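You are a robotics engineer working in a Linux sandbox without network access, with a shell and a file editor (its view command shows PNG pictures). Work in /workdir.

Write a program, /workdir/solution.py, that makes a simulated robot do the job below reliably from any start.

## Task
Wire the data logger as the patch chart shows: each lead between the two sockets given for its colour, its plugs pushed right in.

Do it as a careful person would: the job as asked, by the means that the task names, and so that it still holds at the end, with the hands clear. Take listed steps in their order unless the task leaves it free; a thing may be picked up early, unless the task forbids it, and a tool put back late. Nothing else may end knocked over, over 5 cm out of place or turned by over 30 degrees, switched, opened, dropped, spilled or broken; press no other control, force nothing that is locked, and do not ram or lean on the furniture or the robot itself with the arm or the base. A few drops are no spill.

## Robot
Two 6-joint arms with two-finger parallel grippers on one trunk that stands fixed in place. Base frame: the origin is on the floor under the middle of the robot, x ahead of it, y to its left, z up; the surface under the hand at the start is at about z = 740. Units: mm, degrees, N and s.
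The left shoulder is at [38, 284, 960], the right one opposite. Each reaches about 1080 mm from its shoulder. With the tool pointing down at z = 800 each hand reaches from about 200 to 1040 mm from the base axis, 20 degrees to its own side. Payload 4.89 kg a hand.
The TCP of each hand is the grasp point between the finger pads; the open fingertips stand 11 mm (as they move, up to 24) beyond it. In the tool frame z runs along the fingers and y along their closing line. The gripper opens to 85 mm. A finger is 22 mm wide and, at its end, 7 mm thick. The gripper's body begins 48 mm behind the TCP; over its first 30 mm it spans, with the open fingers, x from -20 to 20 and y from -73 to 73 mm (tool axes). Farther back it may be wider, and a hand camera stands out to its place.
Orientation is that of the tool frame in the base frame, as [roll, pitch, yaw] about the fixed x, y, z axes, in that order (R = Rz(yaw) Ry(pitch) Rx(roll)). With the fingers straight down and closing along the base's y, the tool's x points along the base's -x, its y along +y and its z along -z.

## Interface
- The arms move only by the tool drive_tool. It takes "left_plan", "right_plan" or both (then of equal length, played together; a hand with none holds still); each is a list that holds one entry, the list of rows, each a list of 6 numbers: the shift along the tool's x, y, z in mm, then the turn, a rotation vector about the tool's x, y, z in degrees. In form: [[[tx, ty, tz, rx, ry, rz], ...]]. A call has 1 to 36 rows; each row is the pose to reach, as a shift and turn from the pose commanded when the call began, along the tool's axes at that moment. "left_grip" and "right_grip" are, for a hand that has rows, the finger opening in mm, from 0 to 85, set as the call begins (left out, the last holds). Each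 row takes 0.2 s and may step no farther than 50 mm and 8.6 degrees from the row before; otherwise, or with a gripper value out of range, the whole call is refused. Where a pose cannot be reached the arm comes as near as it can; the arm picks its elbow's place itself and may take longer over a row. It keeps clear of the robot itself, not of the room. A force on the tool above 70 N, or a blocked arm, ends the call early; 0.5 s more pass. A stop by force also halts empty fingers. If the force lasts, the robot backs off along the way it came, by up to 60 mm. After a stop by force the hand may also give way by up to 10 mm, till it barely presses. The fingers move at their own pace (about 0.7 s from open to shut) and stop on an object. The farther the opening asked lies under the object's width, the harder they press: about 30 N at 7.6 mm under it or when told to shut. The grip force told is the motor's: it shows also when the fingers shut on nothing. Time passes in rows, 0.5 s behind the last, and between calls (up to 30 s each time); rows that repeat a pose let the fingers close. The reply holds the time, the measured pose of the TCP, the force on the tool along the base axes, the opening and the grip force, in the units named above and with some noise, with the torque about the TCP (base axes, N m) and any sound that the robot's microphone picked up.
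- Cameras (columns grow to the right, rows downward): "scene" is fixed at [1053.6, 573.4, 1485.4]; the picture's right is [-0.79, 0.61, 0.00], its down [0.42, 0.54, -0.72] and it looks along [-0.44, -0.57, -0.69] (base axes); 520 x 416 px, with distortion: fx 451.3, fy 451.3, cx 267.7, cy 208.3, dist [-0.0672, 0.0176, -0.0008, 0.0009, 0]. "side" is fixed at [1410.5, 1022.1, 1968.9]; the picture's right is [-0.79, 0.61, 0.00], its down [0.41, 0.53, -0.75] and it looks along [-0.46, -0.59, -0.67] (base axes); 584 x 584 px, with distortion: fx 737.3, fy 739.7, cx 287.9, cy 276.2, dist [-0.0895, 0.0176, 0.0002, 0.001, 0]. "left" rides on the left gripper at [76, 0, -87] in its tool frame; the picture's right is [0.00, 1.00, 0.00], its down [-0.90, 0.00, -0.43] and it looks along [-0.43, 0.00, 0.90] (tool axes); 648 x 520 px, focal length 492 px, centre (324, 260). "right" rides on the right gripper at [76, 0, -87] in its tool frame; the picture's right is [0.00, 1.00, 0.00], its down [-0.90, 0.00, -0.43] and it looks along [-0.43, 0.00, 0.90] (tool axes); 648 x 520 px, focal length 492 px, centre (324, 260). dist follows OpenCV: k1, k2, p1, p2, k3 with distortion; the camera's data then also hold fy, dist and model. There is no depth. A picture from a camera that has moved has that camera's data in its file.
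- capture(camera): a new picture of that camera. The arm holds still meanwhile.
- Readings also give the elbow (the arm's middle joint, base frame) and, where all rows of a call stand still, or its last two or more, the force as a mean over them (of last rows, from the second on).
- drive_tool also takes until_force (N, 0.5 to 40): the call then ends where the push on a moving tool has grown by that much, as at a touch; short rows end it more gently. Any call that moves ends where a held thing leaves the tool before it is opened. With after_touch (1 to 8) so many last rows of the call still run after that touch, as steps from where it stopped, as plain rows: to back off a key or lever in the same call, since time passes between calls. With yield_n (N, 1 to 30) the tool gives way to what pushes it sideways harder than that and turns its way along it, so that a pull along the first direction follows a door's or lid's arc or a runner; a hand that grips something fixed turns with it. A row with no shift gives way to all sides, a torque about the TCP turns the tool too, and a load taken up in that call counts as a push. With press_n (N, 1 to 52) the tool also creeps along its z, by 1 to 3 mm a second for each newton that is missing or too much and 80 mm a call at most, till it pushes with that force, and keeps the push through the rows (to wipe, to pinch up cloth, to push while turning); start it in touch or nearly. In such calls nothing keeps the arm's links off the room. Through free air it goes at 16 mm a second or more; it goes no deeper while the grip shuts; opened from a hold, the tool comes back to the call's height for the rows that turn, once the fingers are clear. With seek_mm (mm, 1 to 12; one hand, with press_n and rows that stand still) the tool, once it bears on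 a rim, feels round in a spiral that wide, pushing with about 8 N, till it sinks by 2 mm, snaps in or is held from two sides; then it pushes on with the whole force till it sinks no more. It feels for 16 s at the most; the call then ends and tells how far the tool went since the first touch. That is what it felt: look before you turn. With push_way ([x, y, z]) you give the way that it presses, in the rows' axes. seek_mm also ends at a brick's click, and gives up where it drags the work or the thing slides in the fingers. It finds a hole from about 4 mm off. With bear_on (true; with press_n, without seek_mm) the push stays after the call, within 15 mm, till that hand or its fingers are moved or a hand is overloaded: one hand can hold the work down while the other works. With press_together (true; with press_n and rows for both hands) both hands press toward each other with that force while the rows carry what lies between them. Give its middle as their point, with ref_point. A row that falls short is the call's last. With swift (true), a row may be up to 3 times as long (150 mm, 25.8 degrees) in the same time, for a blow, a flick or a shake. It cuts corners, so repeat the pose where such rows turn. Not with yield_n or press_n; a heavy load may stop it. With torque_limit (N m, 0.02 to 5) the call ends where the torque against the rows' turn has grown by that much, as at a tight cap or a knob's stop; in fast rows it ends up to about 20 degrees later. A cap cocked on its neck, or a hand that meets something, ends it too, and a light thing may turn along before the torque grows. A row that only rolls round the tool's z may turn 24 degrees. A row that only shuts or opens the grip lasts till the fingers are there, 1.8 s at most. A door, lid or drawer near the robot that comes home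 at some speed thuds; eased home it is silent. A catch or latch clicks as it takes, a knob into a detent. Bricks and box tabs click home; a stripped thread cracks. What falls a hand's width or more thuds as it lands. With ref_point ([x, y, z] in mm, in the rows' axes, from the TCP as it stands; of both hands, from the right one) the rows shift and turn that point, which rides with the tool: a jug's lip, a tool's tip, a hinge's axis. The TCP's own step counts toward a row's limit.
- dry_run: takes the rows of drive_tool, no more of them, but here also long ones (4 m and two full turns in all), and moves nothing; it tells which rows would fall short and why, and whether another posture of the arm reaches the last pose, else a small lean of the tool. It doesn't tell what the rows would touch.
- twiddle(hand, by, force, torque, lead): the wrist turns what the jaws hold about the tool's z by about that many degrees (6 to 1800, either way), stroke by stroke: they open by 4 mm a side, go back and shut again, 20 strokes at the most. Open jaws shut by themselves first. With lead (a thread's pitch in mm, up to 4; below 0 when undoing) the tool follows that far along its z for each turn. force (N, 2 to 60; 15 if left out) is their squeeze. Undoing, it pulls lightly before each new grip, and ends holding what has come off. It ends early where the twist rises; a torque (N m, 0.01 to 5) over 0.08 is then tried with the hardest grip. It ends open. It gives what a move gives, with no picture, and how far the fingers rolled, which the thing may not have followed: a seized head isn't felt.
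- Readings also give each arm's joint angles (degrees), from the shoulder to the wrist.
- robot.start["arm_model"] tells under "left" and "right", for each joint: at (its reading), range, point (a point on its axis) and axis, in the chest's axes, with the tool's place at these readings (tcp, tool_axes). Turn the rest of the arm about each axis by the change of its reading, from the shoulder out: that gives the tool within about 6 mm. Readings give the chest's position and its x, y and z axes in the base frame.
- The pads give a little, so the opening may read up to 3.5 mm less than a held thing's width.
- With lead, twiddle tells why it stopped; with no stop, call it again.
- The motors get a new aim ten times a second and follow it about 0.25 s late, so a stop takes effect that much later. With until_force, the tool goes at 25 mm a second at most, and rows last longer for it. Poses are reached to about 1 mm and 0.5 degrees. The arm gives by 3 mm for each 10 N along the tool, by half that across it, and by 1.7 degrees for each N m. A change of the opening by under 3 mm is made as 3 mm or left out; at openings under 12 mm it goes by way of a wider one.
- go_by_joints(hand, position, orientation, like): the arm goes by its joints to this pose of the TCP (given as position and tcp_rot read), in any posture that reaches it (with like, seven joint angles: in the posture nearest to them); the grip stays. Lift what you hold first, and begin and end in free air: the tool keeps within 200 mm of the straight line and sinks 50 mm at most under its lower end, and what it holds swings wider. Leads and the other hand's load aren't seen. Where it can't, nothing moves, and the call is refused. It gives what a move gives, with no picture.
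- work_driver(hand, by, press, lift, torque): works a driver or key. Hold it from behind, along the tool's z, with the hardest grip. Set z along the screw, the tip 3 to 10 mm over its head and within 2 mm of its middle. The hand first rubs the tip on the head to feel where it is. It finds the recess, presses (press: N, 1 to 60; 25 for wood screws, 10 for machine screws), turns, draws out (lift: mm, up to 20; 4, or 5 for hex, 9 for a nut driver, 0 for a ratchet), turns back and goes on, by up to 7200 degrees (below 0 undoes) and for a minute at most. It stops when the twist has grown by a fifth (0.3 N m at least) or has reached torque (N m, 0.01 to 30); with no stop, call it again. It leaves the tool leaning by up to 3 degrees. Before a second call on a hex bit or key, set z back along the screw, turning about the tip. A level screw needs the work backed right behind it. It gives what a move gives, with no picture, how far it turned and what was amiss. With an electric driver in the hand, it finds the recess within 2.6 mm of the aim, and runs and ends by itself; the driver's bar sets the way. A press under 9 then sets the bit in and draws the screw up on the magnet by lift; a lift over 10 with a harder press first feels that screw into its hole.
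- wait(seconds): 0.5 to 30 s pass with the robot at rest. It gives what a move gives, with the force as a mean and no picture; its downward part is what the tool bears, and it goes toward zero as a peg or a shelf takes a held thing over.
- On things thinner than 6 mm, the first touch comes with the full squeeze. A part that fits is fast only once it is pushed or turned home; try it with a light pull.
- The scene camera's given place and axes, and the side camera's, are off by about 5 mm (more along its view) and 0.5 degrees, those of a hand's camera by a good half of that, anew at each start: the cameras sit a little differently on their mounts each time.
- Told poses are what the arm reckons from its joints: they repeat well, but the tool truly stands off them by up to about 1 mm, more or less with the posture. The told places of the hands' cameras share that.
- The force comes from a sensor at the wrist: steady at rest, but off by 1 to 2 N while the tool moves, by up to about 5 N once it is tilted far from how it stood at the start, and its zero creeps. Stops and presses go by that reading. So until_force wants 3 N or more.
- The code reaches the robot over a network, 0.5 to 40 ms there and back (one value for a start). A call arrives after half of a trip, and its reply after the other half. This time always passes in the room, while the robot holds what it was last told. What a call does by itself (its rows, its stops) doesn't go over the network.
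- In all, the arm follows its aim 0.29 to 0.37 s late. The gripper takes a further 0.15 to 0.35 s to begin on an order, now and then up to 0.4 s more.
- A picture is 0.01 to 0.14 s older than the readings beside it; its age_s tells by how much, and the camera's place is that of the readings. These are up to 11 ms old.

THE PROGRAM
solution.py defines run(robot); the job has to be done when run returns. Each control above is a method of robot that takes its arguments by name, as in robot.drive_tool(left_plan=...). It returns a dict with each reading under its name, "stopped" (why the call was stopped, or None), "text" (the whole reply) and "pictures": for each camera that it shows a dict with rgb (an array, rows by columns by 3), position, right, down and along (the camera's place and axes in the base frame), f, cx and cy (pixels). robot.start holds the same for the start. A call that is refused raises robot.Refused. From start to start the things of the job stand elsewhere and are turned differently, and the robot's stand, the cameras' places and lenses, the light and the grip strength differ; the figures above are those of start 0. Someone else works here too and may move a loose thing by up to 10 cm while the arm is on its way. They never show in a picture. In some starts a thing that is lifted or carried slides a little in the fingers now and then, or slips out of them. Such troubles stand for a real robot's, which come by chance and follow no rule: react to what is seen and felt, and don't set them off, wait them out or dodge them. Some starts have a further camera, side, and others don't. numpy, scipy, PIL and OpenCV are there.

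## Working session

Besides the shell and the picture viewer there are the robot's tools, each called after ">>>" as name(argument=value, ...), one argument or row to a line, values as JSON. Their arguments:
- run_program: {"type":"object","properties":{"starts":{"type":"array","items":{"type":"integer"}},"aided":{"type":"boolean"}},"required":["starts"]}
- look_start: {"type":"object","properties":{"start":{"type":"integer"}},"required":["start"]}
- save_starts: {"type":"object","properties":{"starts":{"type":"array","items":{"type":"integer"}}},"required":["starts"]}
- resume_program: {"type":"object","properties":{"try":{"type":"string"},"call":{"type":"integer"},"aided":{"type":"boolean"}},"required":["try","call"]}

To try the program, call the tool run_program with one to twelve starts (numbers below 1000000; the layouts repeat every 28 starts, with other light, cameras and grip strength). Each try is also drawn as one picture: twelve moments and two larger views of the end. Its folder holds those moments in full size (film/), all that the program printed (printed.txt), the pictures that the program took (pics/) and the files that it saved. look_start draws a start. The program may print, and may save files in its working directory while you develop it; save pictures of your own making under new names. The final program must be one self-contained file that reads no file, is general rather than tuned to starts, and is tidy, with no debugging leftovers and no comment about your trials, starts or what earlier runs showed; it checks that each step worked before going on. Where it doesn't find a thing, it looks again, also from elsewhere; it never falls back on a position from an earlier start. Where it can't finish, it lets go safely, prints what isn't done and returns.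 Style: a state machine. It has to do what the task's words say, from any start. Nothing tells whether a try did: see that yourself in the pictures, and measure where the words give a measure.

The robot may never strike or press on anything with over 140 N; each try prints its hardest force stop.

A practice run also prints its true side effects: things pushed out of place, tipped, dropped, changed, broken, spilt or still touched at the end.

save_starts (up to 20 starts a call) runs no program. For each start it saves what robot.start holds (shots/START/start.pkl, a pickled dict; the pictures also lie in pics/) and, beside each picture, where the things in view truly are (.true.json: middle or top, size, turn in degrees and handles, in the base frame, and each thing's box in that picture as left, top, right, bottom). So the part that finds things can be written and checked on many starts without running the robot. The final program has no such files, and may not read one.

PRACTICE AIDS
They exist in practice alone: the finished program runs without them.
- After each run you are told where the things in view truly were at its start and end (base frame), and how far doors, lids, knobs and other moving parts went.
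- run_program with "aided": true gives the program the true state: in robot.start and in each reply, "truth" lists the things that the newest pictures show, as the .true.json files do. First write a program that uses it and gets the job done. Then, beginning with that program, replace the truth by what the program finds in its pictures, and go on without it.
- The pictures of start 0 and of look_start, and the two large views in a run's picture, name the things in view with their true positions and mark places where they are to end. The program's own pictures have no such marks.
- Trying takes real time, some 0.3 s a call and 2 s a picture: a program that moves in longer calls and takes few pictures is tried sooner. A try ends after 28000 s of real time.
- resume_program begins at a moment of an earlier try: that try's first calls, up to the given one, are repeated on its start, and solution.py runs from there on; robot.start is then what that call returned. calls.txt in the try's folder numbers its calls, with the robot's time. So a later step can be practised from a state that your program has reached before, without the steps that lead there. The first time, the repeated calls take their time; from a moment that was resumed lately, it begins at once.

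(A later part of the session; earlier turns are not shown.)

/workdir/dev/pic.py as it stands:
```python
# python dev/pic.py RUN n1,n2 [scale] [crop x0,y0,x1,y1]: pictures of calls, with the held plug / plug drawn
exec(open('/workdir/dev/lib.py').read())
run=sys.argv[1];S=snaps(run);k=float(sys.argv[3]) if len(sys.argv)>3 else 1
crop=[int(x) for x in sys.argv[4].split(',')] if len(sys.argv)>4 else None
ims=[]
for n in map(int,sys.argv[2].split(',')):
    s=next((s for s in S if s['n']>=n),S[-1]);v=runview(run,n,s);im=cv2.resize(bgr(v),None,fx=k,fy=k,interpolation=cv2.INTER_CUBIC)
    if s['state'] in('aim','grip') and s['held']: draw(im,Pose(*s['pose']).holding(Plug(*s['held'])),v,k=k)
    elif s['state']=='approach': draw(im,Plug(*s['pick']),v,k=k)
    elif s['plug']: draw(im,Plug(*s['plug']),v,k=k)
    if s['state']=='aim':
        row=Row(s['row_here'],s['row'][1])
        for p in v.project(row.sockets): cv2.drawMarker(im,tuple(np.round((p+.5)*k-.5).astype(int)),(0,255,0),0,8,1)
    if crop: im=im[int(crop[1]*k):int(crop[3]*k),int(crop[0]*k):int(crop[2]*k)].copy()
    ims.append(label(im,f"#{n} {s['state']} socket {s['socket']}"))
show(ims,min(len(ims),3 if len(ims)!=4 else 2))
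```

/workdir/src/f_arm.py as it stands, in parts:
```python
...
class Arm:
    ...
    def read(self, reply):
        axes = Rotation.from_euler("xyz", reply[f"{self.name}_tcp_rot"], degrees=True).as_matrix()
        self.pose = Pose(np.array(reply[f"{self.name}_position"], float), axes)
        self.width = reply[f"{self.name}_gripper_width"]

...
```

```bash
cd /workdir && cat > dev/t_ins.py <<'EOF'
import re,glob,sys
from collections import Counter
rows=[]
for f in sorted(glob.glob(f'/workdir/runs/{sys.argv[1]}_start*/log.txt')):
    t=open(f).read()
    for blk in t.split('=== socket')[1:]:
        if '[enter]' not in blk: continue
        g=re.findall(r'Grasp\(along=(\S+), pitch=(\S+), yaw=(\S+), roll=(\S+), lift=(\S+)\)',blk)[-1]
        held=re.findall(r'held \[(.*?)\] \[(.*?)\](.*?)rowshift',blk)
        e=blk.split('[enter]')[1];gaps=re.findall(r'^   gap (\S+)',e,re.M);seen=re.findall(r'seen gap (\S+)',e)
        seek=re.findall(r'since the first touch: (\[.*?\])',e)
        first=e.split('[push]')[0]
        rows.append((f.split('/')[-2],blk.split()[0],g,gaps[:2],seen[:3],seek,'TOUCH' in first,'snap' in e,[h[0]+'|'+h[1]+h[2][:48] for h in held]))
print(len(rows),Counter(round(float(r[3][0])) for r in rows))
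for r in rows:
    if r[5] or not r[4] or float(r[4][0])>0.9: print(*r)
EOF
python dev/t_ins.py '01[36]' | cut -c1-330; awk '/#382 /,/#405 /' runs/016_start0/log.txt | cut -c1-200
```

```text
322 Counter({16: 99, 15: 72, 11: 23, 10: 18, 18: 17, 17: 16, 0: 15, 12: 15, 14: 13, 9: 10, 8: 4, 2: 4, 13: 3, 19: 3, 1: 3, 29: 2, 3: 1, 7: 1, 6: 1, 21: 1, 4: 1})
013_start10 3 ('-21', '30', '0', '0', '1.3') ['10.5', '0.3'] ['-0.1'] ['[0.4, -21.6, -0.4]'] True True ['12.4 -0.3 29.8|49.9  0.2 28.1 ERR [ 0.9  0.  -0.8] yaw 97.4 tilt est 1.0 true', '11.7 -0.5 31.1|48.4 -0.3 30.7 ERR [ 1.1 -0.  -1.5] yaw 95.3 tilt est -3.1 tru']
013_start10 13 ('-21', '30', '0', '0', '1.3') ['8.2', '0.1'] ['-0.4'] ['[0.3, -24.0, 1.0]'] True True ['13.   0.2 31.2|49.   0.2 29.8  ', '11.9 -0.3 32.5|47.4  0.3 32.1  ']
013_start10 12 ('-21', '30', '-15', '0', '1.3') ['11.2', '0.1'] ['-0.1'] ['[0.4, -20.7, 0.3]'] True True ['13.4 -0.4 31.4|48.8  0.4 30.1  ', '12.7 -0.7 33. |47.  -0.2 32.8  ']
013_start10 11 ('-21', '30', '0', '0', '1.3') ['9.8', '0.0'] ['-0.4'] ['[0.1, -22.0, -0.4]'] True True ['12.6 -0.7 32.1|48.7 -0.4 30.2 ERR [ 0.2  0.8 -0.4] yaw 0.2 tilt est -1.6 true', '11.8 -0.5 33.4|47.4 -0.2 32.2 ERR [ 0.6  0.6 -1.7] yaw -0.2 tilt est -2.6 tru']
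013_start10 10 ('-21', '30', '-15', '0', '1.3') ['12.7', '-0.1'] ['-0.1'] ['[-0.8, -17.4, 1.6]'] True True ['13.7 -0.6 32.8|48.8 -0.6 30.1 ERR [ 0.9 -0.3 -0.4] yaw 0.1 tilt est -1.9 true', '12.5 -0.5 33.7|47.5 -0.7 32.1 ERR [ 0.4  0.3 -1.6] yaw -0.1 tilt est -1.8 tru']
013_start11 5 ('-25', '30', '0', '0', '5.0') ['8.1', '-0.4'] ['-0.3'] ['[-0.6, -23.2, 1.3]'] True True ['15.1 -0.1 35.8|49.2 -0.3 29.4 ERR [ 0.8 -0.4  0. ] yaw 0.1 tilt est -0.9 true', '15.2  0.5 35.8|48.9  0.1 29.8 ERR [ 0.5 -1.6 -0.1] yaw -0.6 tilt est -0.7 tru']
013_start11 7 ('-21', '30', '0', '0', '1.3') ['10.1', '0.2'] ['-0.5'] ['[0.5, -20.0, 1.6]'] True True ['11.9  0.6 32.2|48.9  0.3 29.9 ERR [ 0.  -1.4 -0.4] yaw 0.1 tilt est -1.4 true', '11.8  0.3 32.2|49.1  0.2 29.6 ERR [ 0.2 -1.3 -0.9] yaw -0.0 tilt est 0.4 true']
013_start11 11 ('-21', '30', '0', '0', '1.3') ['8.3', '0.0'] ['-0.3'] ['[2.4, -5.2, 1.3]'] True True ['12.6  0.2 31.8|49.1  0.6 29.6 ERR [ 1.  -1.1  0.1] yaw -0.4 tilt est -0.9 tru', '12.4  0.3 32.5|48.   0.9 31.3 ERR [-0.  -1.5 -0.6] yaw -67.2 tilt est -2.2 tr']
013_start12 7 ('-21', '30', '0', '0', '1.3') ['10.0', '0.2'] ['-0.1'] ['[0.5, -21.9, 0.3]'] True True ['12.   0.5 33.4|47.2 -0.2 32.4 ERR [-0.1 -0.2 -1.6] yaw 0.6 tilt est -4.4 true', '12.2  0.4 33.8|47.2  0.2 32.5 ERR [ 0.2  0.4 -1.4] yaw 0.4 tilt est 0.1 true ']
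013_start12 3 ('-21', '30', '-30', '0', '1.3') ['-0.1', '-0.1'] ['0.0'] ['[0.2, -32.1, 0.8]'] True True ['15.5  1.  35.1|48.7  0.8 30.3 ERR [-0.   0.1 -0.6] yaw 0.6 tilt est -1.7 true', '14.5  0.6 36.1|47.   0.3 32.7 ERR [-0.2  0.3 -1.3] yaw -0.3 tilt est -2.9 tru']
013_start12 8 ('-21', '15', '-15', '0', '5.0') ['11.4', '0.9'] ['-0.1'] ['[0.0, -21.4, -1.2]'] True True ['19.4  0.2 30. |54.8 -0.1 16.8  ', '18.1  0.2 31.9|54.  -0.3 19.   ']
013_start12 10 ('-21', '30', '-15', '0', '1.3') ['0.1', '0.1'] ['-0.6'] ['[0.5, -32.2, 0.1]'] True True ['12.6  0.5 33.7|47.5  0.5 32.1 ERR [ 0.3 -0.1 -1.8] yaw -0.1 tilt est -4.2 tru', '12.2  0.4 34.2|47.3  0.1 32.3 ERR [ 0.2  0.  -1.8] yaw -0.2 tilt est -0.2 tru']
013_start17 1 ('-21', '30', '15', '0', '1.3') ['11.1', '0.1'] ['0.2'] ['[-0.3, -21.1, 0.1]'] True True ['13.7 -0.  33.4|47.4  0.1 32.3 ERR [-0.6 -0.4 -1.3] yaw -0.3 tilt est -4.5 tru', '13.9  0.  33.8|47.   0.1 32.8 ERR [ 0.5  0.3 -2.3] yaw 0.2 tilt est -0.9 true']
013_start17 13 ('-21', '30', '0', '0', '1.3') ['12.7', '0.2'] ['0.2'] ['[0.4, -17.7, 0.6]'] True True ['12.9 -0.1 31.4|48.8  0.  30.   ', '11.9 -0.8 32.7|47.9 -1.2 31.4  ']
013_start17 12 ('-21', '30', '0', '0', '1.3') ['18.8', '-0.7'] ['0.2'] ['[-0.5, -12.2, -2.6]'] True True ['12.8 -0.  31.8|48.9  0.4 29.8  ', '12.   0.2 33.4|47.   0.3 32.8  ']
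013_start17 8 ('-21', '30', '-30', '0', '5.0') ['29.0'] [] ['[-1.7, -0.8, 6.3]'] True False ['12.8  0.3 37.9|47.2  0.9 32.5  ', '12.8  0.4 38.6|46.9  0.6 32.9  ']
013_start17 11 ('-21', '30', '0', '0', '1.3') ['10.3', '0.2'] ['0.4'] ['[0.2, -21.7, -0.1]'] True True ['12.   0.2 31.8|48.6  0.1 30.4 ERR [-0.5 -0.1 -0.7] yaw 0.1 tilt est -1.8 true', '11.1 -0.2 32.8|47.2  0.1 32.4 ERR [-0.3  0.6 -2.5] yaw 0.0 tilt est -2.5 true']
013_start17 10 ('-21', '30', '0', '0', '1.3') ['18.8', '-0.1'] ['0.7'] ['[-0.9, -12.6, -2.6]'] True True ['12.3  0.1 32.1|47.5  0.3 32.  ERR [-0.4  0.3 -1.7] yaw -0.8 tilt est -3.9 tru', '12.  -0.1 32.5|47.2 -0.2 32.5 ERR [ 0.2  0.3 -1.7] yaw -0.3 tilt est -0.5 tru']
013_start2 6 ('-21', '30', '0', '0', '1.3') ['10.7', '0.0'] ['-0.3'] ['[0.7, -9.1, 1.3]'] True True ['12.7 -1.4 32.1|49.2  0.4 29.3 ERR [-1.2  0.9 -0.3] yaw -0.9 tilt est -0.9 tru', '12.7 -0.9 32.7|48.4  0.2 30.7 ERR [-0.6  0.9 -0.6] yaw 0.5 tilt est -1.6 true']
013_start2 9 ('-21', '22', '0', '0', '1.3') ['3.4', '0.4'] ['0.1'] ['[0.0, -29.5, -0.6]'] True True ['15.3 -0.9 29.3|52.2 -0.4 23.6  ', '14.4 -1.1 30.9|51.8 -0.3 24.5  ']
013_start2 11 ('-21', '30', '0', '0', '1.3') ['11.2', '-0.0'] ['-0.1'] ['[0.1, -17.6, 0.9]'] True True ['12.3 -1.1 31.7|48.9  0.4 29.9 ERR [-0.2  1.5 -0.4] yaw -0.0 tilt est -1.4 tru', '11.9 -1.  32.5|48.1  0.  31.1 ERR [-0.5  1.  -0.6] yaw 0.5 tilt est -1.4 true']
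013_start2 10 ('-21', '30', '-15', '0', '1.3') ['0.6', '0.3'] ['0.2'] ['[-0.1, -31.9, 0.7]'] True True ['11.9 -0.8 33.2|47.3  0.6 32.3 ERR [ 0.1  1.5 -0.6] yaw 0.1 tilt est -4.1 true', '11.6 -1.  33.3|47.3 -0.1 32.4 ERR [-0.7  1.6 -1.6] yaw -0.1 tilt est 0.2 true']
013_start20 0 ('-21', '22', '-15', '0', '1.3') ['15.1', '2.1'] ['2.4', '-0.1'] [] False True ['15.5 -0.4 29.8|52.9  0.3 21.9 ERR [-0.1  0.2 -0.8] yaw 0.4 tilt est -0.3 true', '15.7 -0.1 29.2|52.8  0.8 22.3 ERR [-0.2  0.4  0.1] yaw -0.0 tilt est -0.7 tru']
013_start20 1 ('-21', '30', '-15', '0', '1.3') ['0.3', '0.2'] ['0.1'] ['[0.3, -31.8, 1.3]'] True True ['12.7 -0.5 31. |48.4 -0.3 30.7 ERR [-0.9  0.1 -0.7] yaw 0.8 tilt est -2.3 true', '12.4 -0.6 32. |46.8 -0.6 33.  ERR [-0.6  0.9 -1.1] yaw 3.0 tilt est -2.2 true']
013_start20 2 ('-21', '30', '-15', '0', '5.0') ['11.7', '-0.6'] ['-0.1'] ['[-0.1, -8.2, 1.5]'] True True ['11.2  0.1 35.4|48.7  0.6 30.2 ERR [-0.6  0.4 -0.7] yaw 0.0 tilt est -1.6 true', '10.3 -0.5 36.6|47.4 -0.1 32.2 ERR [-0.8  1.9 -1.9] yaw 0.7 tilt est -1.8 true']
013_start3 0 ('-21', '30', '0', '0', '1.3') ['11.5', '0.2'] ['0.0'] ['[-0.3, -8.9, 1.7]'] True True ['12.4 -0.8 31.4|49.   0.2 29.7 ERR [ 0.1  0.2 -0.2] yaw -0.9 tilt est -1.4 tru', '11.9 -0.6 32.5|49.3  0.  29.2 ERR [ 0.5  1.1 -0.5] yaw -0.2 tilt est 0.6 true']
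013_start3 12 ('-21', '30', '0', '0', '1.3') ['10.4', '-0.2'] ['-0.2'] ['[0.5, -8.7, 1.5]'] True True ['12.4 -0.4 32.4|48.9  0.3 29.8  ', '11.8 -0.3 32.9|48.5  0.1 30.5  ']
013_start3 11 ('-21', '30', '0', '0', '1.3') ['0.3', '0.1'] ['0.1'] ['[0.1, -31.9, 0.4]'] True True ['13.  -0.5 31.8|49.1  0.5 29.6 ERR [-0.   0.4 -0.2] yaw -1.0 tilt est -1.1 tru', '12.3 -0.4 33.1|48.4  0.3 30.6 ERR [ 0.1  0.1 -1.7] yaw 0.3 tilt est -1.0 true']
013_start3 10 ('-21', '30', '-30', '0', '1.3') ['0.0', '-0.0'] ['-0.0'] ['[0.1, -31.6, -0.6]'] True True ['13.8  0.  34.1|47.6  0.5 31.9 ERR [ 0.4  0.3 -1. ] yaw -0.3 tilt est -3.8 tru', '13.9 -0.4 34.1|48.  -0.2 31.3 ERR [-0.1 -0.  -0.7] yaw -0.5 tilt est 0.5 true']
013_start4 0 ('-21', '22', '0', '0', '1.3') ['8.9', '8.0'] ['6.7', '-0.3'] ['[1.2, -22.3, 0.2]'] True True ['15.2  0.2 30.1|52.9  0.5 21.9 ERR [1.4 0.1 0.1] yaw 0.4 tilt est -0.3 true 0 ', '14.5  0.8 30.7|52.   0.1 24.  ERR [ 1.2 -0.2 -1. ] yaw 0.6 tilt est -1.3 true']
013_start4 10 ('-21', '30', '-30', '0', '1.3') ['1.5', '0.2'] ['-0.4'] ['[0.4, -30.3, 0.5]'] True True ['17.2  0.5 33.7|48.9  0.5 29.8 ERR [ 0.3 -0.3  0.3] yaw -0.1 tilt est -1.4 tru', '16.2 -0.3 34.6|47.4 -0.1 32.1 ERR [ 0.4  0.5 -1. ] yaw -0.3 tilt est -2.5 tru']
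013_start5 7 ('-21', '30', '0', '0', '1.3') ['9.5', '0.3'] ['0.2'] ['[0.5, -22.9, -0.1]'] True True ['12.5 -0.9 33.6|47.4 -0.6 32.3 ERR [-0.5  0.1 -1.9] yaw -0.0 tilt est -4.2 tru', '12.4 -0.9 33.7|47.3 -0.2 32.4 ERR [-0.1  1.1 -1.8] yaw -0.2 tilt est -0.0 tru']
013_start5 2 ('-21', '22', '0', '0', '1.3') ['12.0', '0.6'] ['-0.3'] ['[0.0, -20.5, -2.5]'] True True ['16.  -0.6 28.6|53.   0.1 21.7 ERR [-0.3  1.1 -0.4] yaw 0.5 tilt est -0.4 true', '14.  -0.8 31.5|51.2 -0.2 25.7 ERR [-0.3  1.1 -2.8] yaw 0.1 tilt est -4.5 true']
013_start5 3 ('-21', '30', '0', '0', '1.3') ['12.0', '-0.0'] ['-0.3'] ['[-0.3, -19.3, -1.6]'] True True ['12.7 -1.1 31.3|49.  -0.7 29.6 ERR [-0.1  0.6 -0.5] yaw 0.5 tilt est -0.9 true', '11.8 -0.9 32.8|47.8 -0.  31.6 ERR [-0.6  0.9 -1.7] yaw -0.4 tilt est -2.2 tru']
013_start5 13 ('-21', '30', '0', '0', '1.3') ['8.7', '-0.2'] ['0.7'] ['[-0.7, -22.5, 1.0]'] True True ['13.4  1.2 31.3|48.6  2.7 30.2  ', '13.2  0.6 32.1|48.   2.9 31.2  ']
013_start5 8 ('-21', '30', '0', '0', '1.3') ['9.4', '0.0'] ['0.1'] ['[0.3, -22.7, -0.2]'] True True ['12.  -1.4 31.2|48.9 -0.3 29.9  ', '11.6 -1.2 32.6|47.4 -0.2 32.2  ']
013_start5 12 ('-21', '30', '0', '0', '5.0') ['9.8', '-0.4'] ['0.4'] ['[0.8, -23.1, -0.4]'] True True ['11.  -0.9 35. |49.2  0.2 29.4  ', '10.6 -1.1 36.2|47.2  0.  32.5  ']
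013_start5 10 ('-21', '30', '-15', '0', '1.3') ['10.8', '0.6'] ['0.3'] ['[0.1, -21.8, -0.6]'] True True ['11.6 -0.5 32.7|47.3  0.1 32.3 ERR [-0.2  1.2 -1.5] yaw 0.2 tilt est -4.3 true', '11.1 -1.  32.7|47.4 -0.3 32.2 ERR [-0.9  0.5 -2.6] yaw 0.7 tilt est 0.3 true ']
013_start6 7 ('-21', '30', '0', '0', '1.3') ['11.7', '0.3'] ['-0.0'] ['[-0.9, -20.1, -1.3]'] True True ['11.5  0.4 33.3|47.5 -0.1 32.  ERR [ 0.5  0.4 -2. ] yaw 0.7 tilt est -3.9 true', '11.2  0.5 33.5|47.6  0.2 31.9 ERR [ 0.1  0.2 -2.1] yaw -0.4 tilt est -0.0 tru']
013_start6 2 ('-21', '30', '-15', '0', '5.0') ['29.2'] [] ['[-0.4, -0.9, 6.5]'] True False ['12.7  0.7 37.6|47.6  0.8 31.9 ERR [-0.  -1.1 -1.6] yaw -0.0 tilt est -3.7 tru', '13.3  0.4 38.2|48.8  0.1 30.  ERR [-0.1 -0.  -2.1] yaw -0.4 tilt est 2.4 true']
013_start6 3 ('-21', '30', '0', '0', '1.3') ['0.5', '0.6'] ['-0.0'] ['[0.2, -31.9, 0.2]'] True True ['13.   0.6 32. |48.8  0.2 30.  ERR [-0.4 -0.7 -0.6] yaw -0.2 tilt est -1.7 tru', '12.5  0.3 33.3|47.3  0.  32.3 ERR [ 0.9 -0.6 -1.8] yaw -0.2 tilt est -2.7 tru']
013_start6 9 ('-21', '15', '0', '0', '1.3') ['12.2', '1.1'] ['-0.0'] ['[0.8, -20.5, -2.2]'] True True ['20.   0.3 26.6|54.8 -0.4 16.6  ', '18.   0.2 29.1|54.5 -0.2 17.7  ']
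013_start6 13 ('-21', '30', '-15', '0', '1.3') ['9.4', '0.2'] ['-0.5'] ['[0.2, -23.0, 0.0]'] True True ['12.2  0.4 30.5|49.1  0.3 29.5  ', '11.2  0.3 32.2|48.6  0.  30.4  ']
013_start6 12 ('-21', '30', '0', '0', '1.3') ['10.9', '-0.2'] ['-0.2'] ['[0.3, -20.8, 0.1]'] True True ['12.3  0.2 33.4|47.2  0.2 32.5  ', '12.2  0.2 33.6|47.1  0.  32.6  ']
013_start6 11 ('-21', '30', '-15', '0', '1.3') ['11.4', '0.4'] ['-0.3'] ['[0.1, -20.9, 1.6]'] True True ['13.5  0.6 33.8|47.2  0.3 32.5 ERR [ 0.  -1.2 -1.8] yaw -0.3 tilt est -4.4 tru', '13.8  0.2 35.6|47.4 -0.  32.2 ERR [ 0.1 -0.3 -2.1] yaw 0.2 tilt est 0.5 true ']
013_start6 10 ('-21', '30', '0', '0', '1.3') ['9.4', '-0.0'] ['0.0'] ['[0.9, -22.0, 0.4]'] True True ['13.   0.3 32.3|47.9  0.1 31.5 ERR [ 0.5 -0.  -0.7] yaw 98.4 tilt est -3.3 tru', '12.3  0.2 33.6|46.6 -0.  33.4 ERR [-0.2 -0.4 -2.7] yaw -98.1 tilt est -2.0 tr']
013_start8 1 ('-21', '30', '0', '0', '1.3') ['10.6', '-0.3'] ['0.5'] ['[0.3, -8.5, 1.9]'] True True ['12.1 -0.4 31.2|48.5 -0.4 30.5 ERR [-1.1  0.2 -1.1] yaw 0.0 tilt est -2.0 true', '12.1 -0.5 31.5|48.3 -0.2 30.8 ERR [-0.9  0.9 -0.9] yaw -0.1 tilt est -0.3 tru']
013_start8 9 ('-21', '15', '-30', '0', '1.3') ['12.2', '1.7'] ['0.2'] ['[-0.4, -20.7, -2.6]'] True True ['20.9  0.2 26.7|54.8  0.7 16.7  ', '19.2 -0.2 29.3|54.5 -0.2 17.7  ']
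013_start8 8 ('-21', '15', '-30', '0', '5.0') ['11.4', '-0.3'] ['0.9', '-0.1'] ['[0.8, -8.6, 1.6]'] True True ['20.7  0.2 31.9|54.7  0.3 17.1  ', '21.3 -0.3 31.1|55.7 -0.1 13.4  ']
013_start8 10 ('-21', '30', '-15', '0', '1.3') ['18.5', '-0.7'] ['0.1'] ['[-0.4, -12.5, -2.4]'] True True ['11.4  0.3 33.3|47.2 -0.1 32.5 ERR [ 0.   0.2 -2.4] yaw -0.0 tilt est -4.3 tru', '10.8 -0.2 33.1|46.8 -0.4 33.  ERR [-0.1 -0.1 -2.5] yaw 0.1 tilt est -0.7 true']
013_start9 6 ('-21', '30', '0', '0', '1.3') ['7.1', '0.1'] ['-0.4'] ['[0.4, -6.6, 1.9]'] True True ['12.9 -0.3 31.9|48.6 -0.4 30.3 ERR [-0.3  0.8 -0.4] yaw 0.2 tilt est -1.8 true', '12.4 -0.3 31.8|48.6 -0.2 30.3 ERR [-1.   0.8 -0.3] yaw 0.0 tilt est 0.0 true ']
013_start9 8 ('-25', '15', '-30', '0', '5.0') ['10.4', '-0.6'] ['-0.0'] ['[-0.2, -22.7, 0.4]'] True True ['24.8  0.  32. |54.8  0.5 16.8  ', '23.6  0.  33.7|54.   0.2 19.3  ']
013_start9 10 ('-21', '30', '-15', '0', '1.3') ['11.6', '0.3'] ['-0.4'] ['[0.6, -20.0, -0.2]'] True True ['13.1 -0.1 32.5|47.7  0.4 31.8 ERR [ 0.2  1.  -1. ] yaw -0.3 tilt est -3.8 tru', '12.5 -0.4 32.7|47.3 -0.2 32.3 ERR [-0.8  0.7 -1.4] yaw -0.4 tilt est -0.6 tru']
016_start0 0 ('-21', '30', '0', '0', '1.3') ['18.2', '-2.0'] ['-0.5'] ['[1.2, -13.0, -2.7]'] True True ['13.  -0.2 32. |48.9  0.6 29.9 ERR [-0.3  1.  -0.8] yaw -0.2 tilt est -1.1 tru', '12.  -0.6 33.3|49.3 -0.2 29.3 ERR [-1.2  1.7 -2.5] yaw -0.8 tilt est 1.2 true']
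016_start0 1 ('-21', '30', '0', '0', '1.3') ['1.5', '0.5'] ['-0.2'] ['[0.4, -31.4, -0.3]'] True True ['12.8  0.  32. |48.6  0.1 30.3 ERR [-0.8 -0.2 -0.7] yaw -0.3 tilt est -2.0 tru', '12.   0.  33.2|49.5  0.3 28.9 ERR [-1.1  1.2 -3.2] yaw -0.4 tilt est 1.5 true']
016_start0 2 ('-21', '30', '-15', '0', '1.3') ['10.4', '0.1'] ['-0.1'] ['[-0.6, -21.0, -0.8]'] True True ['13.2 -0.  32.3|48.7  0.4 30.1 ERR [-0.3 -0.  -0.9] yaw 0.4 tilt est -1.5 true', '12.2 -0.3 33.1|47.   0.1 32.7 ERR [-0.3  0.6 -2.3] yaw 0.4 tilt est -3.2 true']
016_start0 7 ('-21', '30', '0', '0', '1.3') ['11.3', '0.1'] ['-0.3'] ['[0.8, -20.7, -0.3]'] True True ['12.6  0.  32.3|49.1  0.9 29.5 ERR [-0.6 -0.3 -1. ] yaw -7.9 tilt est -1.0 tru', '11.9  0.  33.2|48.3  0.3 30.8 ERR [-1.   1.  -1.7] yaw 79.8 tilt est -1.7 tru']
016_start0 6 ('-21', '30', '0', '0', '1.3') ['0.2', '0.1'] ['-0.3'] ['[0.3, -31.6, 0.0]'] True True ['12.7 -0.1 31.6|48.9  0.5 29.9 ERR [-0.7  0.7 -0.7] yaw -0.9 tilt est -1.7 tru', '11.8  0.  32.9|47.4  0.6 32.2 ERR [-0.9  0.6 -2.5] yaw -0.0 tilt est -2.6 tru']
016_start0 12 ('-21', '30', '15', '0', '1.3') ['11.0', '-0.1'] ['-0.3'] ['[0.2, -20.9, -1.0]'] True True ['13.4 -0.3 31.2|48.9  0.4 29.9  ', '12.7 -0.2 32.4|48.1  0.1 31.1  ']
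016_start0 8 ('-21', '30', '0', '0', '1.3') ['6.3', '-0.1'] ['-0.2'] ['[0.1, -7.2, 1.8]'] True True ['12.7 -0.2 31.7|48.4  0.5 30.6  ', '12.8 -0.5 32.2|48.3 -0.2 30.8  ']
016_start0 11 ('-21', '30', '0', '0', '1.3') ['10.8', '0.2'] ['-0.3'] ['[-0.1, -21.3, -0.8]'] True True ['12.2 -0.1 32.5|48.2  0.4 30.9 ERR [-0.8  0.6 -2.6] yaw -0.2 tilt est -2.7 tru', '12.   0.2 32.4|48.3 -0.  30.9 ERR [-0.1  0.6 -2.7] yaw 0.3 tilt est 0.2 true ']
016_start0 10 ('-21', '30', '-15', '0', '1.3') ['0.3', '0.3'] ['-0.1'] ['[0.6, -31.9, -0.5]'] True True ['12.3  0.  33.1|47.5  0.5 32.1 ERR [-0.6  0.8 -1.4] yaw 0.3 tilt est -4.0 true', '12.  -0.  33.4|47.6 -0.3 31.9 ERR [-1.   0.2 -1.8] yaw -0.1 tilt est 0.4 true']
016_start1 3 ('-21', '30', '-30', '0', '5.0') ['9.0', '0.3'] ['0.0'] ['[-0.5, -23.2, -0.3]'] True True ['15.2  0.2 32. |51.   0.1 26.  ERR [-0.5 -0.1 -3.1] yaw 0.4 tilt est 2.9 true ', '15.3  0.  31.9|51.1  0.  25.8 ERR [-0.5 -0.2 -2.4] yaw 0.1 tilt est 0.1 true ']
< truncated lines 65-67 >
...True ['16.1  0.1 28.9|52.3  0.5 23.5  ', '15.   0.6 31.2|51.2  0.3 25.8  ']
016_start14 7 ('-21', '30', '0', '0', '1.3') ['0.8', '0.7'] ['-0.2'] ['[-0.2, -31.8, 0.0]'] True True ['12.8 -0.3 32. |48.8 -0.  30.  ERR [-0.5  0.4 -0.4] yaw 0.3 tilt est -1.6 true', '11.2 -0.3 33.2|46.9 -0.  32.9 ERR [-0.3  0.5 -2.2] yaw -0.0 tilt est -3.0 tru']
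016_start14 6 ('-21', '30', '0', '0', '1.3') ['11.2', '0.5'] ['-0.1'] ['[0.3, -20.9, -0.6]'] True True ['12.6 -0.2 31.3|48.9 -0.2 29.8 ERR [ 0.2  0.6 -0.4] yaw 0.4 tilt est -1.4 true', '11.  -0.1 32.9|47.2  0.1 32.5 ERR [ 0.1  0.4 -2. ] yaw -0.3 tilt est -3.1 tru']
016_start14 13 ('-21', '30', '0', '0', '1.3') ['11.0', '0.4'] ['-0.5'] ['[0.1, -16.8, 1.2]'] True True ['13.  -0.3 31.7|49.   0.1 29.7  ', '12.9 -0.2 32.5|49.3 -0.  29.1  ']
016_start14 11 ('-21', '30', '0', '0', '1.3') ['18.5', '-0.2'] ['0.0'] ['[0.2, -12.6, -2.6]'] True True ['12.4 -0.5 32.2|48.3 -0.1 30.9 ERR [-0.   0.3 -0.8] yaw -0.1 tilt est -2.4 tru', '11.6 -0.3 33.3|47.1 -0.1 32.6 ERR [-0.4 -0.1 -2.5] yaw -0.2 tilt est -2.1 tru']
016_start15 3 ('-21', '30', '0', '0', '1.3') ['8.0', '0.0'] ['-0.0'] ['[-0.3, -21.8, 1.1]'] True True ['13.5  0.3 31.4|48.8  0.2 30.  ERR [ 0.1 -0.5 -0.1] yaw -0.4 tilt est -1.5 tru', '13.3  0.8 32.3|48.4  0.2 30.7 ERR [-0.2 -0.3 -0.9] yaw -0.3 tilt est -1.0 tru']
016_start15 9 ('-21', '30', '0', '0', '1.3') ['10.1', '0.4'] ['-0.1'] ['[0.2, -22.2, -0.3]'] True True ['12.3  0.4 31.7|49.  -0.3 29.7  ', '12.2  0.7 33.5|49.3 -0.1 29.3  ']
016_start15 10 ('-21', '30', '-15', '0', '1.3') ['8.8', '0.0'] ['0.0'] ['[0.0, -23.5, 0.6]'] True True ['11.7  0.1 32.9|47.1  0.2 32.6 ERR [-0.2 -0.7 -1.1] yaw -0.1 tilt est -4.3 tru', '11.6  0.4 33.3|47.   0.2 32.7 ERR [-0.3 -0.3 -1.6] yaw -0.1 tilt est -0.1 tru']
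016_start16 4 ('-21', '40', '0', '0', '1.3') ['11.8', '0.2'] ['-0.2'] ['[0.3, -17.6, 2.4]'] True True [' 9.4 -0.6 33.8|42.7  0.2 38.3 ERR [ 0.2  0.3 -0.3] yaw -0.4 tilt est -1.8 tru', ' 8.9 -0.8 34. |41.3 -0.3 39.7 ERR [ 0.5  0.6 -0.7] yaw -0.4 tilt est -2.1 tru']
016_start16 3 ('-21', '30', '0', '0', '1.3') ['-0.2', '-0.3'] ['-0.2'] ['[-0.1, -29.0, 1.9]'] True True ['12.1 -0.3 31.4|45.6 -0.2 34.6 ERR [ 0.6  0.8 -1.5] yaw 0.1 tilt est -6.9 true', '11.9 -0.7 31.8|43.5 -0.4 37.3 ERR [-0.3  0.4 -1.1] yaw -0.2 tilt est -3.6 tru']
016_start16 9 ('-21', '30', '0', '0', '1.3') ['8.7', '0.3'] ['-0.4'] ['[0.2, -23.4, 0.6]'] True True ['11.9 -0.7 32.2|47.3 -0.4 32.3  ', '11.9 -0.9 32.5|47.2 -0.1 32.5  ']
016_start16 13 ('-21', '30', '0', '0', '1.3') ['9.2', '0.2'] ['-0.3'] ['[0.1, -22.7, 0.2]'] True True ['13.3 -0.3 31.5|49.2  0.2 29.4  ', '12.1 -0.7 32.7|47.7  0.3 31.8  ']
016_start16 12 ('-21', '30', '0', '0', '1.3') ['10.4', '0.6'] ['0.1'] ['[-0.3, -22.7, 0.4]'] True True ['12.6 -0.5 31.4|48.9  0.1 29.9  ', '12.  -0.7 32.5|49.1 -0.7 29.5  ']
016_start16 8 ('-21', '30', '-15', '0', '1.3') ['18.4', '-0.8'] ['0.3'] ['[0.1, -12.5, -2.1]'] True True ['12.6 -0.6 33.1|47.3 -0.1 32.4  ', '12.  -0.6 33. |47.  -0.2 32.7  ']
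016_start18 5 ('-21', '30', '0', '0', '1.3') ['10.9', '-0.3'] ['-0.4'] ['[0.0, -7.7, 0.9]'] True True ['12.9 -0.1 32.3|48.9  0.6 29.8 ERR [ 0.  -0.1  0.3] yaw -0.3 tilt est -1.3 tru', '12.9 -0.1 32.5|49.   0.3 29.7 ERR [0.1 0.8 0.4] yaw 0.6 tilt est -0.2 true -1']
016_start18 1 ('-21', '30', '0', '0', '1.3') ['11.7', '-0.5'] ['0.0'] ['[0.5, -15.6, 1.6]'] True True ['12.5 -0.3 31.8|45.2 -0.5 35.2 ERR [ 0.5  0.4 -0.2] yaw 0.3 tilt est -8.0 true', '12.1 -0.1 32.3|43.3 -0.6 37.6 ERR [ 0.5 -0.2  0.2] yaw 0.9 tilt est -3.2 true']
016_start18 7 ('-21', '30', '0', '0', '1.3') ['10.8', '0.1'] ['-0.3'] ['[-0.2, -21.2, -0.9]'] True True ['11.7 -0.3 32.2|47.8 -0.2 31.6 ERR [-0.3  0.3 -0.8] yaw -0.1 tilt est -4.0 tru', '11.6 -0.3 32.7|47.5  0.1 32.  ERR [-0.  -0.2 -1.9] yaw -0.1 tilt est -0.5 tru']
016_start18 3 ('-21', '30', '-30', '0', '1.3') ['0.0', '-0.1'] ['-0.5'] ['[-0.1, -32.0, 1.1]'] True True ['15.5  0.  33.7|47.3  0.5 32.4 ERR [ 0.4  0.6 -0.2] yaw 0.5 tilt est -4.5 true', '15.5 -0.4 33.8|46.9  0.  32.9 ERR [0.9 0.7 0. ] yaw 0.5 tilt est -0.6 true -4']
016_start18 12 ('-25', '30', '0', '0', '1.3') ['11.2', '-0.2'] ['-0.4'] ['[0.6, -20.9, 0.4]'] True True ['16.6 -0.4 33.1|48.8 -0.4 30.   ', '16.2 -0.4 34.9|47.1 -0.1 32.7  ']
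016_start18 11 ('-21', '30', '0', '0', '1.3') ['10.2', '0.0'] ['-0.2'] ['[0.6, -22.3, -0.1]'] True True ['12.2 -0.2 32.8|47.7 -0.6 31.8 ERR [ 0.8 -0.1 -0.2] yaw 1.0 tilt est -3.9 true', '11.6 -0.5 33.4|47.2 -0.3 32.5 ERR [ 0.4  0.4 -0.8] yaw 0.7 tilt est -1.3 true']
016_start18 10 ('-21', '30', '-30', '0', '1.3') ['17.1', '-0.6'] ['-0.1'] ['[0.0, -14.0, -2.4]'] True True ['11.3  0.3 33.2|47.4  0.3 32.2 ERR [-0.2 -0.1 -0.6] yaw 0.1 tilt est -4.1 true', '10.8 -0.2 33.7|47.1 -0.3 32.6 ERR [-0.3  0.8 -1.3] yaw 0.5 tilt est -0.8 true']
016_start19 6 ('-21', '30', '0', '0', '1.3') ['11.1', '0.2'] ['-0.3'] ['[-0.5, -20.1, 1.1]'] True True ['12.7 -0.8 31.9|48.8  0.7 30.1 ERR [-1.2  1.7  0. ] yaw 179.0 tilt est -2.1 tr', '12.2 -1.  32.7|49.3  0.1 29.3 ERR [-0.7  1.7 -1.4] yaw -180.0 tilt est 0.9 tr']
016_start19 9 ('-21', '15', '0', '0', '1.3') ['13.0', '1.7'] ['0.0'] ['[0.7, -20.1, -1.5]'] True True ['19.4 -1.2 26.5|54.8 -0.7 16.8  ', '17.9 -1.1 28.2|55.9 -0.4 12.4  ']
016_start19 10 ('-21', '30', '-15', '0', '1.3') ['10.9', '0.4'] ['-0.2'] ['[-0.3, -21.3, 0.1]'] True True ['12.7 -0.9 33.5|47.3  0.4 32.3 ERR [-0.   1.7 -0.6] yaw -0.1 tilt est -4.3 tru', '12.5 -0.9 33.9|48.2 -0.2 31.  ERR [-1.   2.  -1.1] yaw 0.8 tilt est 1.6 true ']
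016_start20 0 ('-21', '22', '-15', '0', '1.3') ['15.7', '1.7'] ['1.8', '-0.0'] [] False True ['16.3 -0.7 28.5|53.1 -0.2 21.5 ERR [-0.7  0.3 -0.5] yaw -0.2 tilt est -0.1 tru', '16.5 -0.1 28.4|52.8  0.3 22.1 ERR [-0.6  0.6 -0.4] yaw 0.2 tilt est -0.8 true']
016_start20 1 ('-21', '15', '-15', '0', '1.3') ['1.7', '1.6'] ['0.5'] ['[0.5, -29.9, -1.1]'] True True ['22.  -0.8 26.9|55.5  0.3 14.3 ERR [ 0.3  0.9 -1.5] yaw 93.3 tilt est 0.5 true', '20.4 -0.5 29. |54.6  0.2 17.4 ERR [-1.2  2.2 -2.7] yaw 3.6 tilt est -2.7 true']
016_start20 2 ('-21', '30', '-30', '0', '1.3') ['0.2', '0.2'] ['-0.2'] ['[-0.8, -29.2, 2.6]'] True True ['12.6 -0.2 31.3|49.3  0.1 29.3 ERR [ 0.   0.1 -0.8] yaw 0.1 tilt est -1.0 true', '11.7 -0.3 32.3|47.9 -0.4 31.5 ERR [-0.6  1.7 -1.4] yaw 1.9 tilt est -1.8 true']
016_start20 3 ('-21', '30', '0', '0', '1.3') ['-0.0', '-0.1'] ['-0.2'] ['[-0.6, -31.9, 0.7]'] True True ['12.9 -0.  31.5|48.2 -0.  31.1 ERR [-0.8 -0.2 -0.8] yaw 0.5 tilt est -2.6 true', '12.3 -0.2 32.4|46.8  0.  33.  ERR [-0.4  0.6 -1.6] yaw 1.1 tilt est -2.2 true']
016_start20 11 ('-21', '30', '0', '0', '5.0') ['9.5', '0.3'] ['0.4'] ['[0.1, -23.6, -1.1]'] True True ['14.8  0.1 33.7|52.8  0.9 22.2 ERR [-0.7  0.1 -4. ] yaw 1.0 tilt est 7.3 true ', '15.6  0.  32.4|54.4  0.3 17.9 ERR [-1.3  0.4 -2.9] yaw -0.4 tilt est 4.8 true']
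016_start4 0 ('-21', '22', '0', '0', '1.3') ['10.3', '9.1'] ['8.4', '-0.2'] ['[0.3, -18.5, -0.1]'] True True ['15.7  0.1 29.8|52.9  0.7 21.9 ERR [ 0.5  0.2 -0.1] yaw -1.2 tilt est -0.1 tru', '16.4  0.9 29.9|52.6  0.  22.7 ERR [ 1.  -0.4 -0.9] yaw 0.3 tilt est -0.1 true']
016_start4 1 ('-21', '22', '-15', '0', '1.3') ['1.9', '0.1'] ['-0.8'] ['[1.5, -30.0, -0.6]'] True True ['16.5 -0.2 29.5|53.   0.5 21.8 ERR [-0.  -0.1 -0.1] yaw 0.3 tilt est -0.9 true', '16.5  0.9 31.8|51.7  0.1 24.8 ERR [ 1.   0.6 -1.7] yaw 2.0 tilt est -2.3 true']
016_start4 6 ('-21', '30', '0', '0', '1.3') ['9.8', '-0.0'] ['-0.2'] ['[0.8, -22.2, 0.9]'] True True ['11.3  0.1 33.1|47.1 -0.3 32.6 ERR [ 0.4 -0.1 -1.1] yaw 73.9 tilt est -4.7 tru', '11.5  0.2 33.4|47.  -0.  32.8 ERR [ 0.   0.2 -1. ] yaw 91.8 tilt est -0.4 tru']
016_start4 9 ('-21', '30', '0', '0', '1.3') ['0.2', '0.2'] ['-0.3'] ['[-0.4, -32.0, 0.1]'] True True ['11.9  0.2 32.6|48.6  0.4 30.3  ', '11.1  0.1 33.9|47.2 -0.  32.5  ']
016_start4 8 ('-21', '22', '-30', '0', '5.0') ['20.7', '-4.7'] ['21.8', '20.6', '19.4'] ['[1.0, -10.4, 3.1]'] True False ['16.2  0.5 35.8|52.   1.3 24.   ', '15.2  0.1 37.7|50.7  0.1 26.7  ']
016_start6 5 ('-21', '30', '0', '0', '1.3') ['17.3', '-0.2'] ['-0.0'] ['[-1.0, -13.9, -2.5]'] True True ['12.4  0.2 31.9|48.9  0.5 29.9 ERR [ 0.7  0.2 -1. ] yaw -0.4 tilt est -1.6 tru', '11.3  0.2 33. |49.   0.  29.7 ERR [-0.3 -0.2 -2.8] yaw 0.3 tilt est 0.4 true ']
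016_start6 1 ('-21', '30', '0', '0', '1.3') ['10.9', '-0.3'] ['-0.1'] ['[0.1, -8.2, 1.5]'] True True ['12.6  0.1 31.9|48.7 -0.4 30.2 ERR [ 0.8  0.2 -0.7] yaw 0.5 tilt est -1.8 true', '12.9 -0.  32.3|48.7 -0.  30.2 ERR [ 0.6 -0.3 -1.2] yaw -0.5 tilt est -0.1 tru']
016_start6 2 ('-21', '30', '0', '0', '1.3') ['0.6', '0.6'] ['0.1'] ['[0.1, -31.9, -0.4]'] True True ['13.  -0.1 32.2|49.1 -0.2 29.6 ERR [ 0.8 -0.7 -1. ] yaw -0.2 tilt est -1.2 tru', '12.   0.2 33.8|48.8  0.1 30.1 ERR [ 0.1  0.1 -2.7] yaw -0.2 tilt est -0.5 tru']
016_start6 7 ('-21', '30', '0', '0', '1.3') ['11.6', '0.1'] ['-0.1'] ['[0.6, -20.5, -0.7]'] True True ['11.6  0.1 33. |47.7  0.5 31.8 ERR [ 0.1  0.4 -1.9] yaw -0.7 tilt est -3.8 tru', '11.5  0.1 33.3|47.6  0.1 32.  ERR [ 0.5  0.3 -2.8] yaw -0.3 tilt est -0.0 tru']
016_start6 6 ('-21', '30', '0', '0', '1.3') ['18.4', '-0.5'] ['-0.0'] ['[-0.4, -12.7, -2.4]'] True True ['12.8  0.1 32.5|49.1 -0.1 29.5 ERR [ 0.2 -0.6 -1. ] yaw -0.4 tilt est -1.2 tru', '12.4 -0.1 33.5|49.9  0.  28.2 ERR [-0.4 -0.4 -3.1] yaw -0.1 tilt est 1.8 true']
016_start6 3 ('-21', '30', '0', '0', '1.3') ['0.3', '0.2'] ['0.1'] ['[-0.1, -31.9, 0.6]'] True True ['12.6  0.4 32.8|47.3  0.1 32.3 ERR [-0.4 -0.3 -1.6] yaw 0.2 tilt est -4.4 true', '12.5  0.3 33.3|47.2 -0.  32.4 ERR [ 0.5  0.  -2.2] yaw 0.1 tilt est -0.2 true']
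016_start6 9 ('-21', '15', '0', '0', '1.3') ['11.9', '1.1'] ['0.1'] ['[0.7, -20.3, -1.2]'] True True ['19.8  0.5 27.1|54.9  0.2 16.4  ', '18.   0.2 29.9|54.6 -0.3 17.3  ']
016_start6 12 ('-21', '30', '-15', '0', '1.3') ['10.9', '-0.0'] ['-0.3'] ['[0.4, -20.7, 0.4]'] True True ['13.   0.3 32.2|48.3  0.2 30.8  ', '12.4  0.1 33.4|46.8 -0.1 33.1  ']
016_start6 8 ('-21', '30', '15', '0', '1.3') ['11.7', '0.2'] ['0.1'] ['[0.4, -20.8, 0.3]'] True True ['15.3  0.1 31.7|49.7 -0.3 28.5  ', '14.2  0.2 32.6|48.6 -0.3 30.3  ']
016_start6 10 ('-21', '22', '-15', '0', '1.3') ['10.3', '0.4'] ['0.1'] ['[0.5, -22.2, -1.4]'] True True ['14.8  0.4 31.1|51.5  0.4 25.2 ERR [-0.3 -0.7 -2.6] yaw -179.8 tilt est -4.2 t', '14.3  0.3 31.9|51.  -0.2 26.  ERR [-0.1  0.1 -3.5] yaw -179.4 tilt est -0.7 t']
016_start7 0 ('-21', '22', '0', '0', '1.3') ['11.7', '-1.0'] ['-0.6'] ['[-0.6, -17.2, 1.4]'] True True ['16.1  0.8 29.8|52.7  1.  22.5 ERR [-0.  -0.7 -0.7] yaw -0.3 tilt est -1.1 tru', '15.7  0.7 30. |52.1  0.4 23.9 ERR [-0.5 -0.1 -1.1] yaw 0.3 tilt est -0.9 true']
016_start7 5 ('-21', '30', '30', '0', '1.3') ['0.4', '0.4'] ['-0.2'] ['[-0.4, -31.9, 0.3]'] True True ['15.1  0.6 32.9|49.1  0.2 29.5 ERR [-0.  -0.2 -0.5] yaw 0.5 tilt est -1.2 true', '13.6  0.5 33.9|47.4  0.6 32.3 ERR [-0.7 -0.2 -1.8] yaw -0.1 tilt est -3.3 tru']
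016_start7 1 ('-21', '15', '-30', '0', '5.0') ['11.5', '-0.4'] ['-0.6'] ['[0.9, -20.5, -1.1]'] True True ['19.7  0.3 30.6|54.6  0.1 17.5 ERR [ 0.1 -0.4 -0.4] yaw 0.7 tilt est -2.5 true', '18.8  0.9 32.6|53.6  0.1 20.2 ERR [ 0.   0.9 -2.7] yaw 1.6 tilt est -2.3 true']
016_start7 2 ('-21', '30', '0', '0', '1.3') ['8.8', '-0.1'] ['-0.1'] ['[0.2, -23.7, 0.2]'] True True ['11.9  0.4 33.1|47.4  0.4 32.2 ERR [-0.8  0.1 -2. ] yaw 179.9 tilt est -4.4 tr', '12.   0.1 33.2|47.4 -0.2 32.1 ERR [-0.4  1.  -2.2] yaw 179.6 tilt est 0.4 tru']
016_start7 6 ('-21', '30', '0', '0', '1.3') ['3.7', '0.0'] ['-0.2'] ['[0.3, -28.5, -0.1]'] True True ['12.5  0.7 32.9|48.3  0.4 30.8 ERR [ 0.4 -1.  -1. ] yaw -179.9 tilt est -2.3 t', '11.8  0.3 33.7|47.1  0.1 32.6 ERR [-0.1 -0.1 -2. ] yaw -179.8 tilt est -2.0 t']
   #382 capture
[find_rest] t=915.3
   #383 t919.5 l rows8 {'left_grip': 85.0} [822.6, 144.9, 948.6] f [0.03, 1.16, 1.45] w 85.1 0.0
   #384 capture
   left Grasp(along=-25, pitch=15, yaw=15, roll=0, lift=1.3) direct False crossings [-8. -7. -6. -5. -4. -3. -2. -1.] yellow(236,57,30) rest yellow(155,212,0) ERR [ 0.1  1.1 -0.2] yaw 0.1 tilt est -0.
[approach] t=919.5
   #385 t923.7 l rows10 {'left_grip': 26.4} [720.7, 0.9, 831.3] f [0.8, -0.7, 1.6] w 26.4 0.0
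   #386 capture
   [742.5 -29.5 746.7] ERR [-0.3  1.3 -0.3] yaw 0.1 tilt est -0.7 true 0 at [739.0, -26.0, 747.0]
[grip] t=923.7
   #387 t924.9 l rows2  [722.5, -0.5, 806.8] f [0.5, 0.4, 2.1] w 26.4 0.1
   #388 t927.6 l rows10 {'until_force': 6} [726.4, -4.2, 766.9] f [0.8, 0.3, 2.2] w 26.4 0.1
   #389 t929.7 l rows4 {'left_grip': 0.0} [726.3, -4.1, 767.0] f [0.45, 0.32, 2.46] w 14.1 30.3
   #390 capture
   held [24.8 -0.7 28.4] [54.9 -0.6 16.3] ERR [-0.1  0.8 -0.7] yaw -0.3 tilt est -1.1 true 0 at [745.0, -23.0, 747.0] rowshift [0. 0. 0.]
[lift] t=929.7
   #391 t932.8 l rows7 {'until_force': 14.0} [700.8, 37.8, 768.8] f [-0.1, -3.7, 1.3] w 14.1 30.5
   #392 t934.9 l rows5 {'until_force': 14.0} [701.2, 38.4, 798.8] f [0.3, -1.6, 1.3] w 14.1 29.9
[shift] t=934.9
   #393 t937.4 l rows18 {'until_force': 14.0} [727.0, 58.0, 798.7] f [2.2, -5.6, 0.1] w 14.1 29.4 stopped in row 5 (left hand): TOUCH
[put_down] t=937.4
   #394 t939.7 l rows8 {'until_force': 6} [726.1, 57.5, 770.1] f [3.0, -9.4, 3.8] w 14.1 29.6
   #395 t943.0 l rows4 {'left_grip': 26.4} [726.1, 54.3, 771.6] f [1.79, -3.18, 1.69] w 27.2 0.0
   #396 t945.0 l rows10 {'until_force': 10} [725.0, 57.7, 795.4] f [4.2, -6.4, 1.0] w 26.8 0.2 stopped in row 5 (left hand): TOUCH
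   #397 t947.0 l rows10 {'until_force': 10} [723.5, 55.2, 815.5] f [4.4, -7.7, -0.4] w 26.8 0.0 stopped in row 5 (left hand): TOUCH
   #398 t948.8 l rows8 {'until_force': 14} [710.2, 47.8, 809.6] f [5.1, -10.6, -1.4] w 26.8 0.0 stopped in row 7 (left hand): TOUCH
   #399 t950.6 l rows10 {'until_force': 10} [710.5, 44.2, 824.8] f [5.2, -10.1, -3.0] w 26.8 0.0 stopped in row 4 (left hand): TOUCH
   #400 t953.4 l rows5 {'until_force': 14} [733.0, 44.6, 814.7] f [-2.8, -8.2, 0.6] w 26.4 0.5
   #401 t956.0 l rows10 {'left_grip': 85.0} [731.8, 36.3, 841.4] f [5.5, -12.6, -8.6] w 76.4 0.0 stops so far: 1, the hardest at 81 N stopped in row 6 (left hand): the force on the tool passed its lim
   #402 capture
   loose orange(551,163,-21) orange(502,144,-22) blue(272,199,-11) purple(406,47,-0) purple(458,47,-1) grey(660,165,-16) grey(606,154,-12) contacts ['green/yellow', 'red/yellow'] set()
[choose] t=956.0
[search] t=956.0
   #403 t959.3 l rows8 {'left_grip': 85.0} [707.0, 135.8, 914.4] f [-0.27, 0.62, 2.2] w 84.7 0.0 stops so far: 1, the hardest at 81 N
      SHORT by 4.1 mm 0.7 deg
   #404 capture
   loose orange(551,163,-21) orange(502,144,-22) yellow(242,93,12) blue(272,199,-11) blue(207,209,-8) purple(406,47,-1) purple(458,47,-1) grey(660,165,-16) grey(606,154,-12) contacts ['green/yellow', 
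[choose] t=959.3
=== socket 4 yellow aside
[study] t=959.3
   #405 t961.9 l rows5 {'left_grip': 85.0} [728.1, 87.6, 862.8] f [0.74, 0.25, 1.49] w 84.7 0.1 stops so far: 1, the hardest at 81 N
```

```bash
cd /workdir && python dev/pic.py 016_start0 382,386,391,402,404,406 0.95
```

```text
(no output)
```

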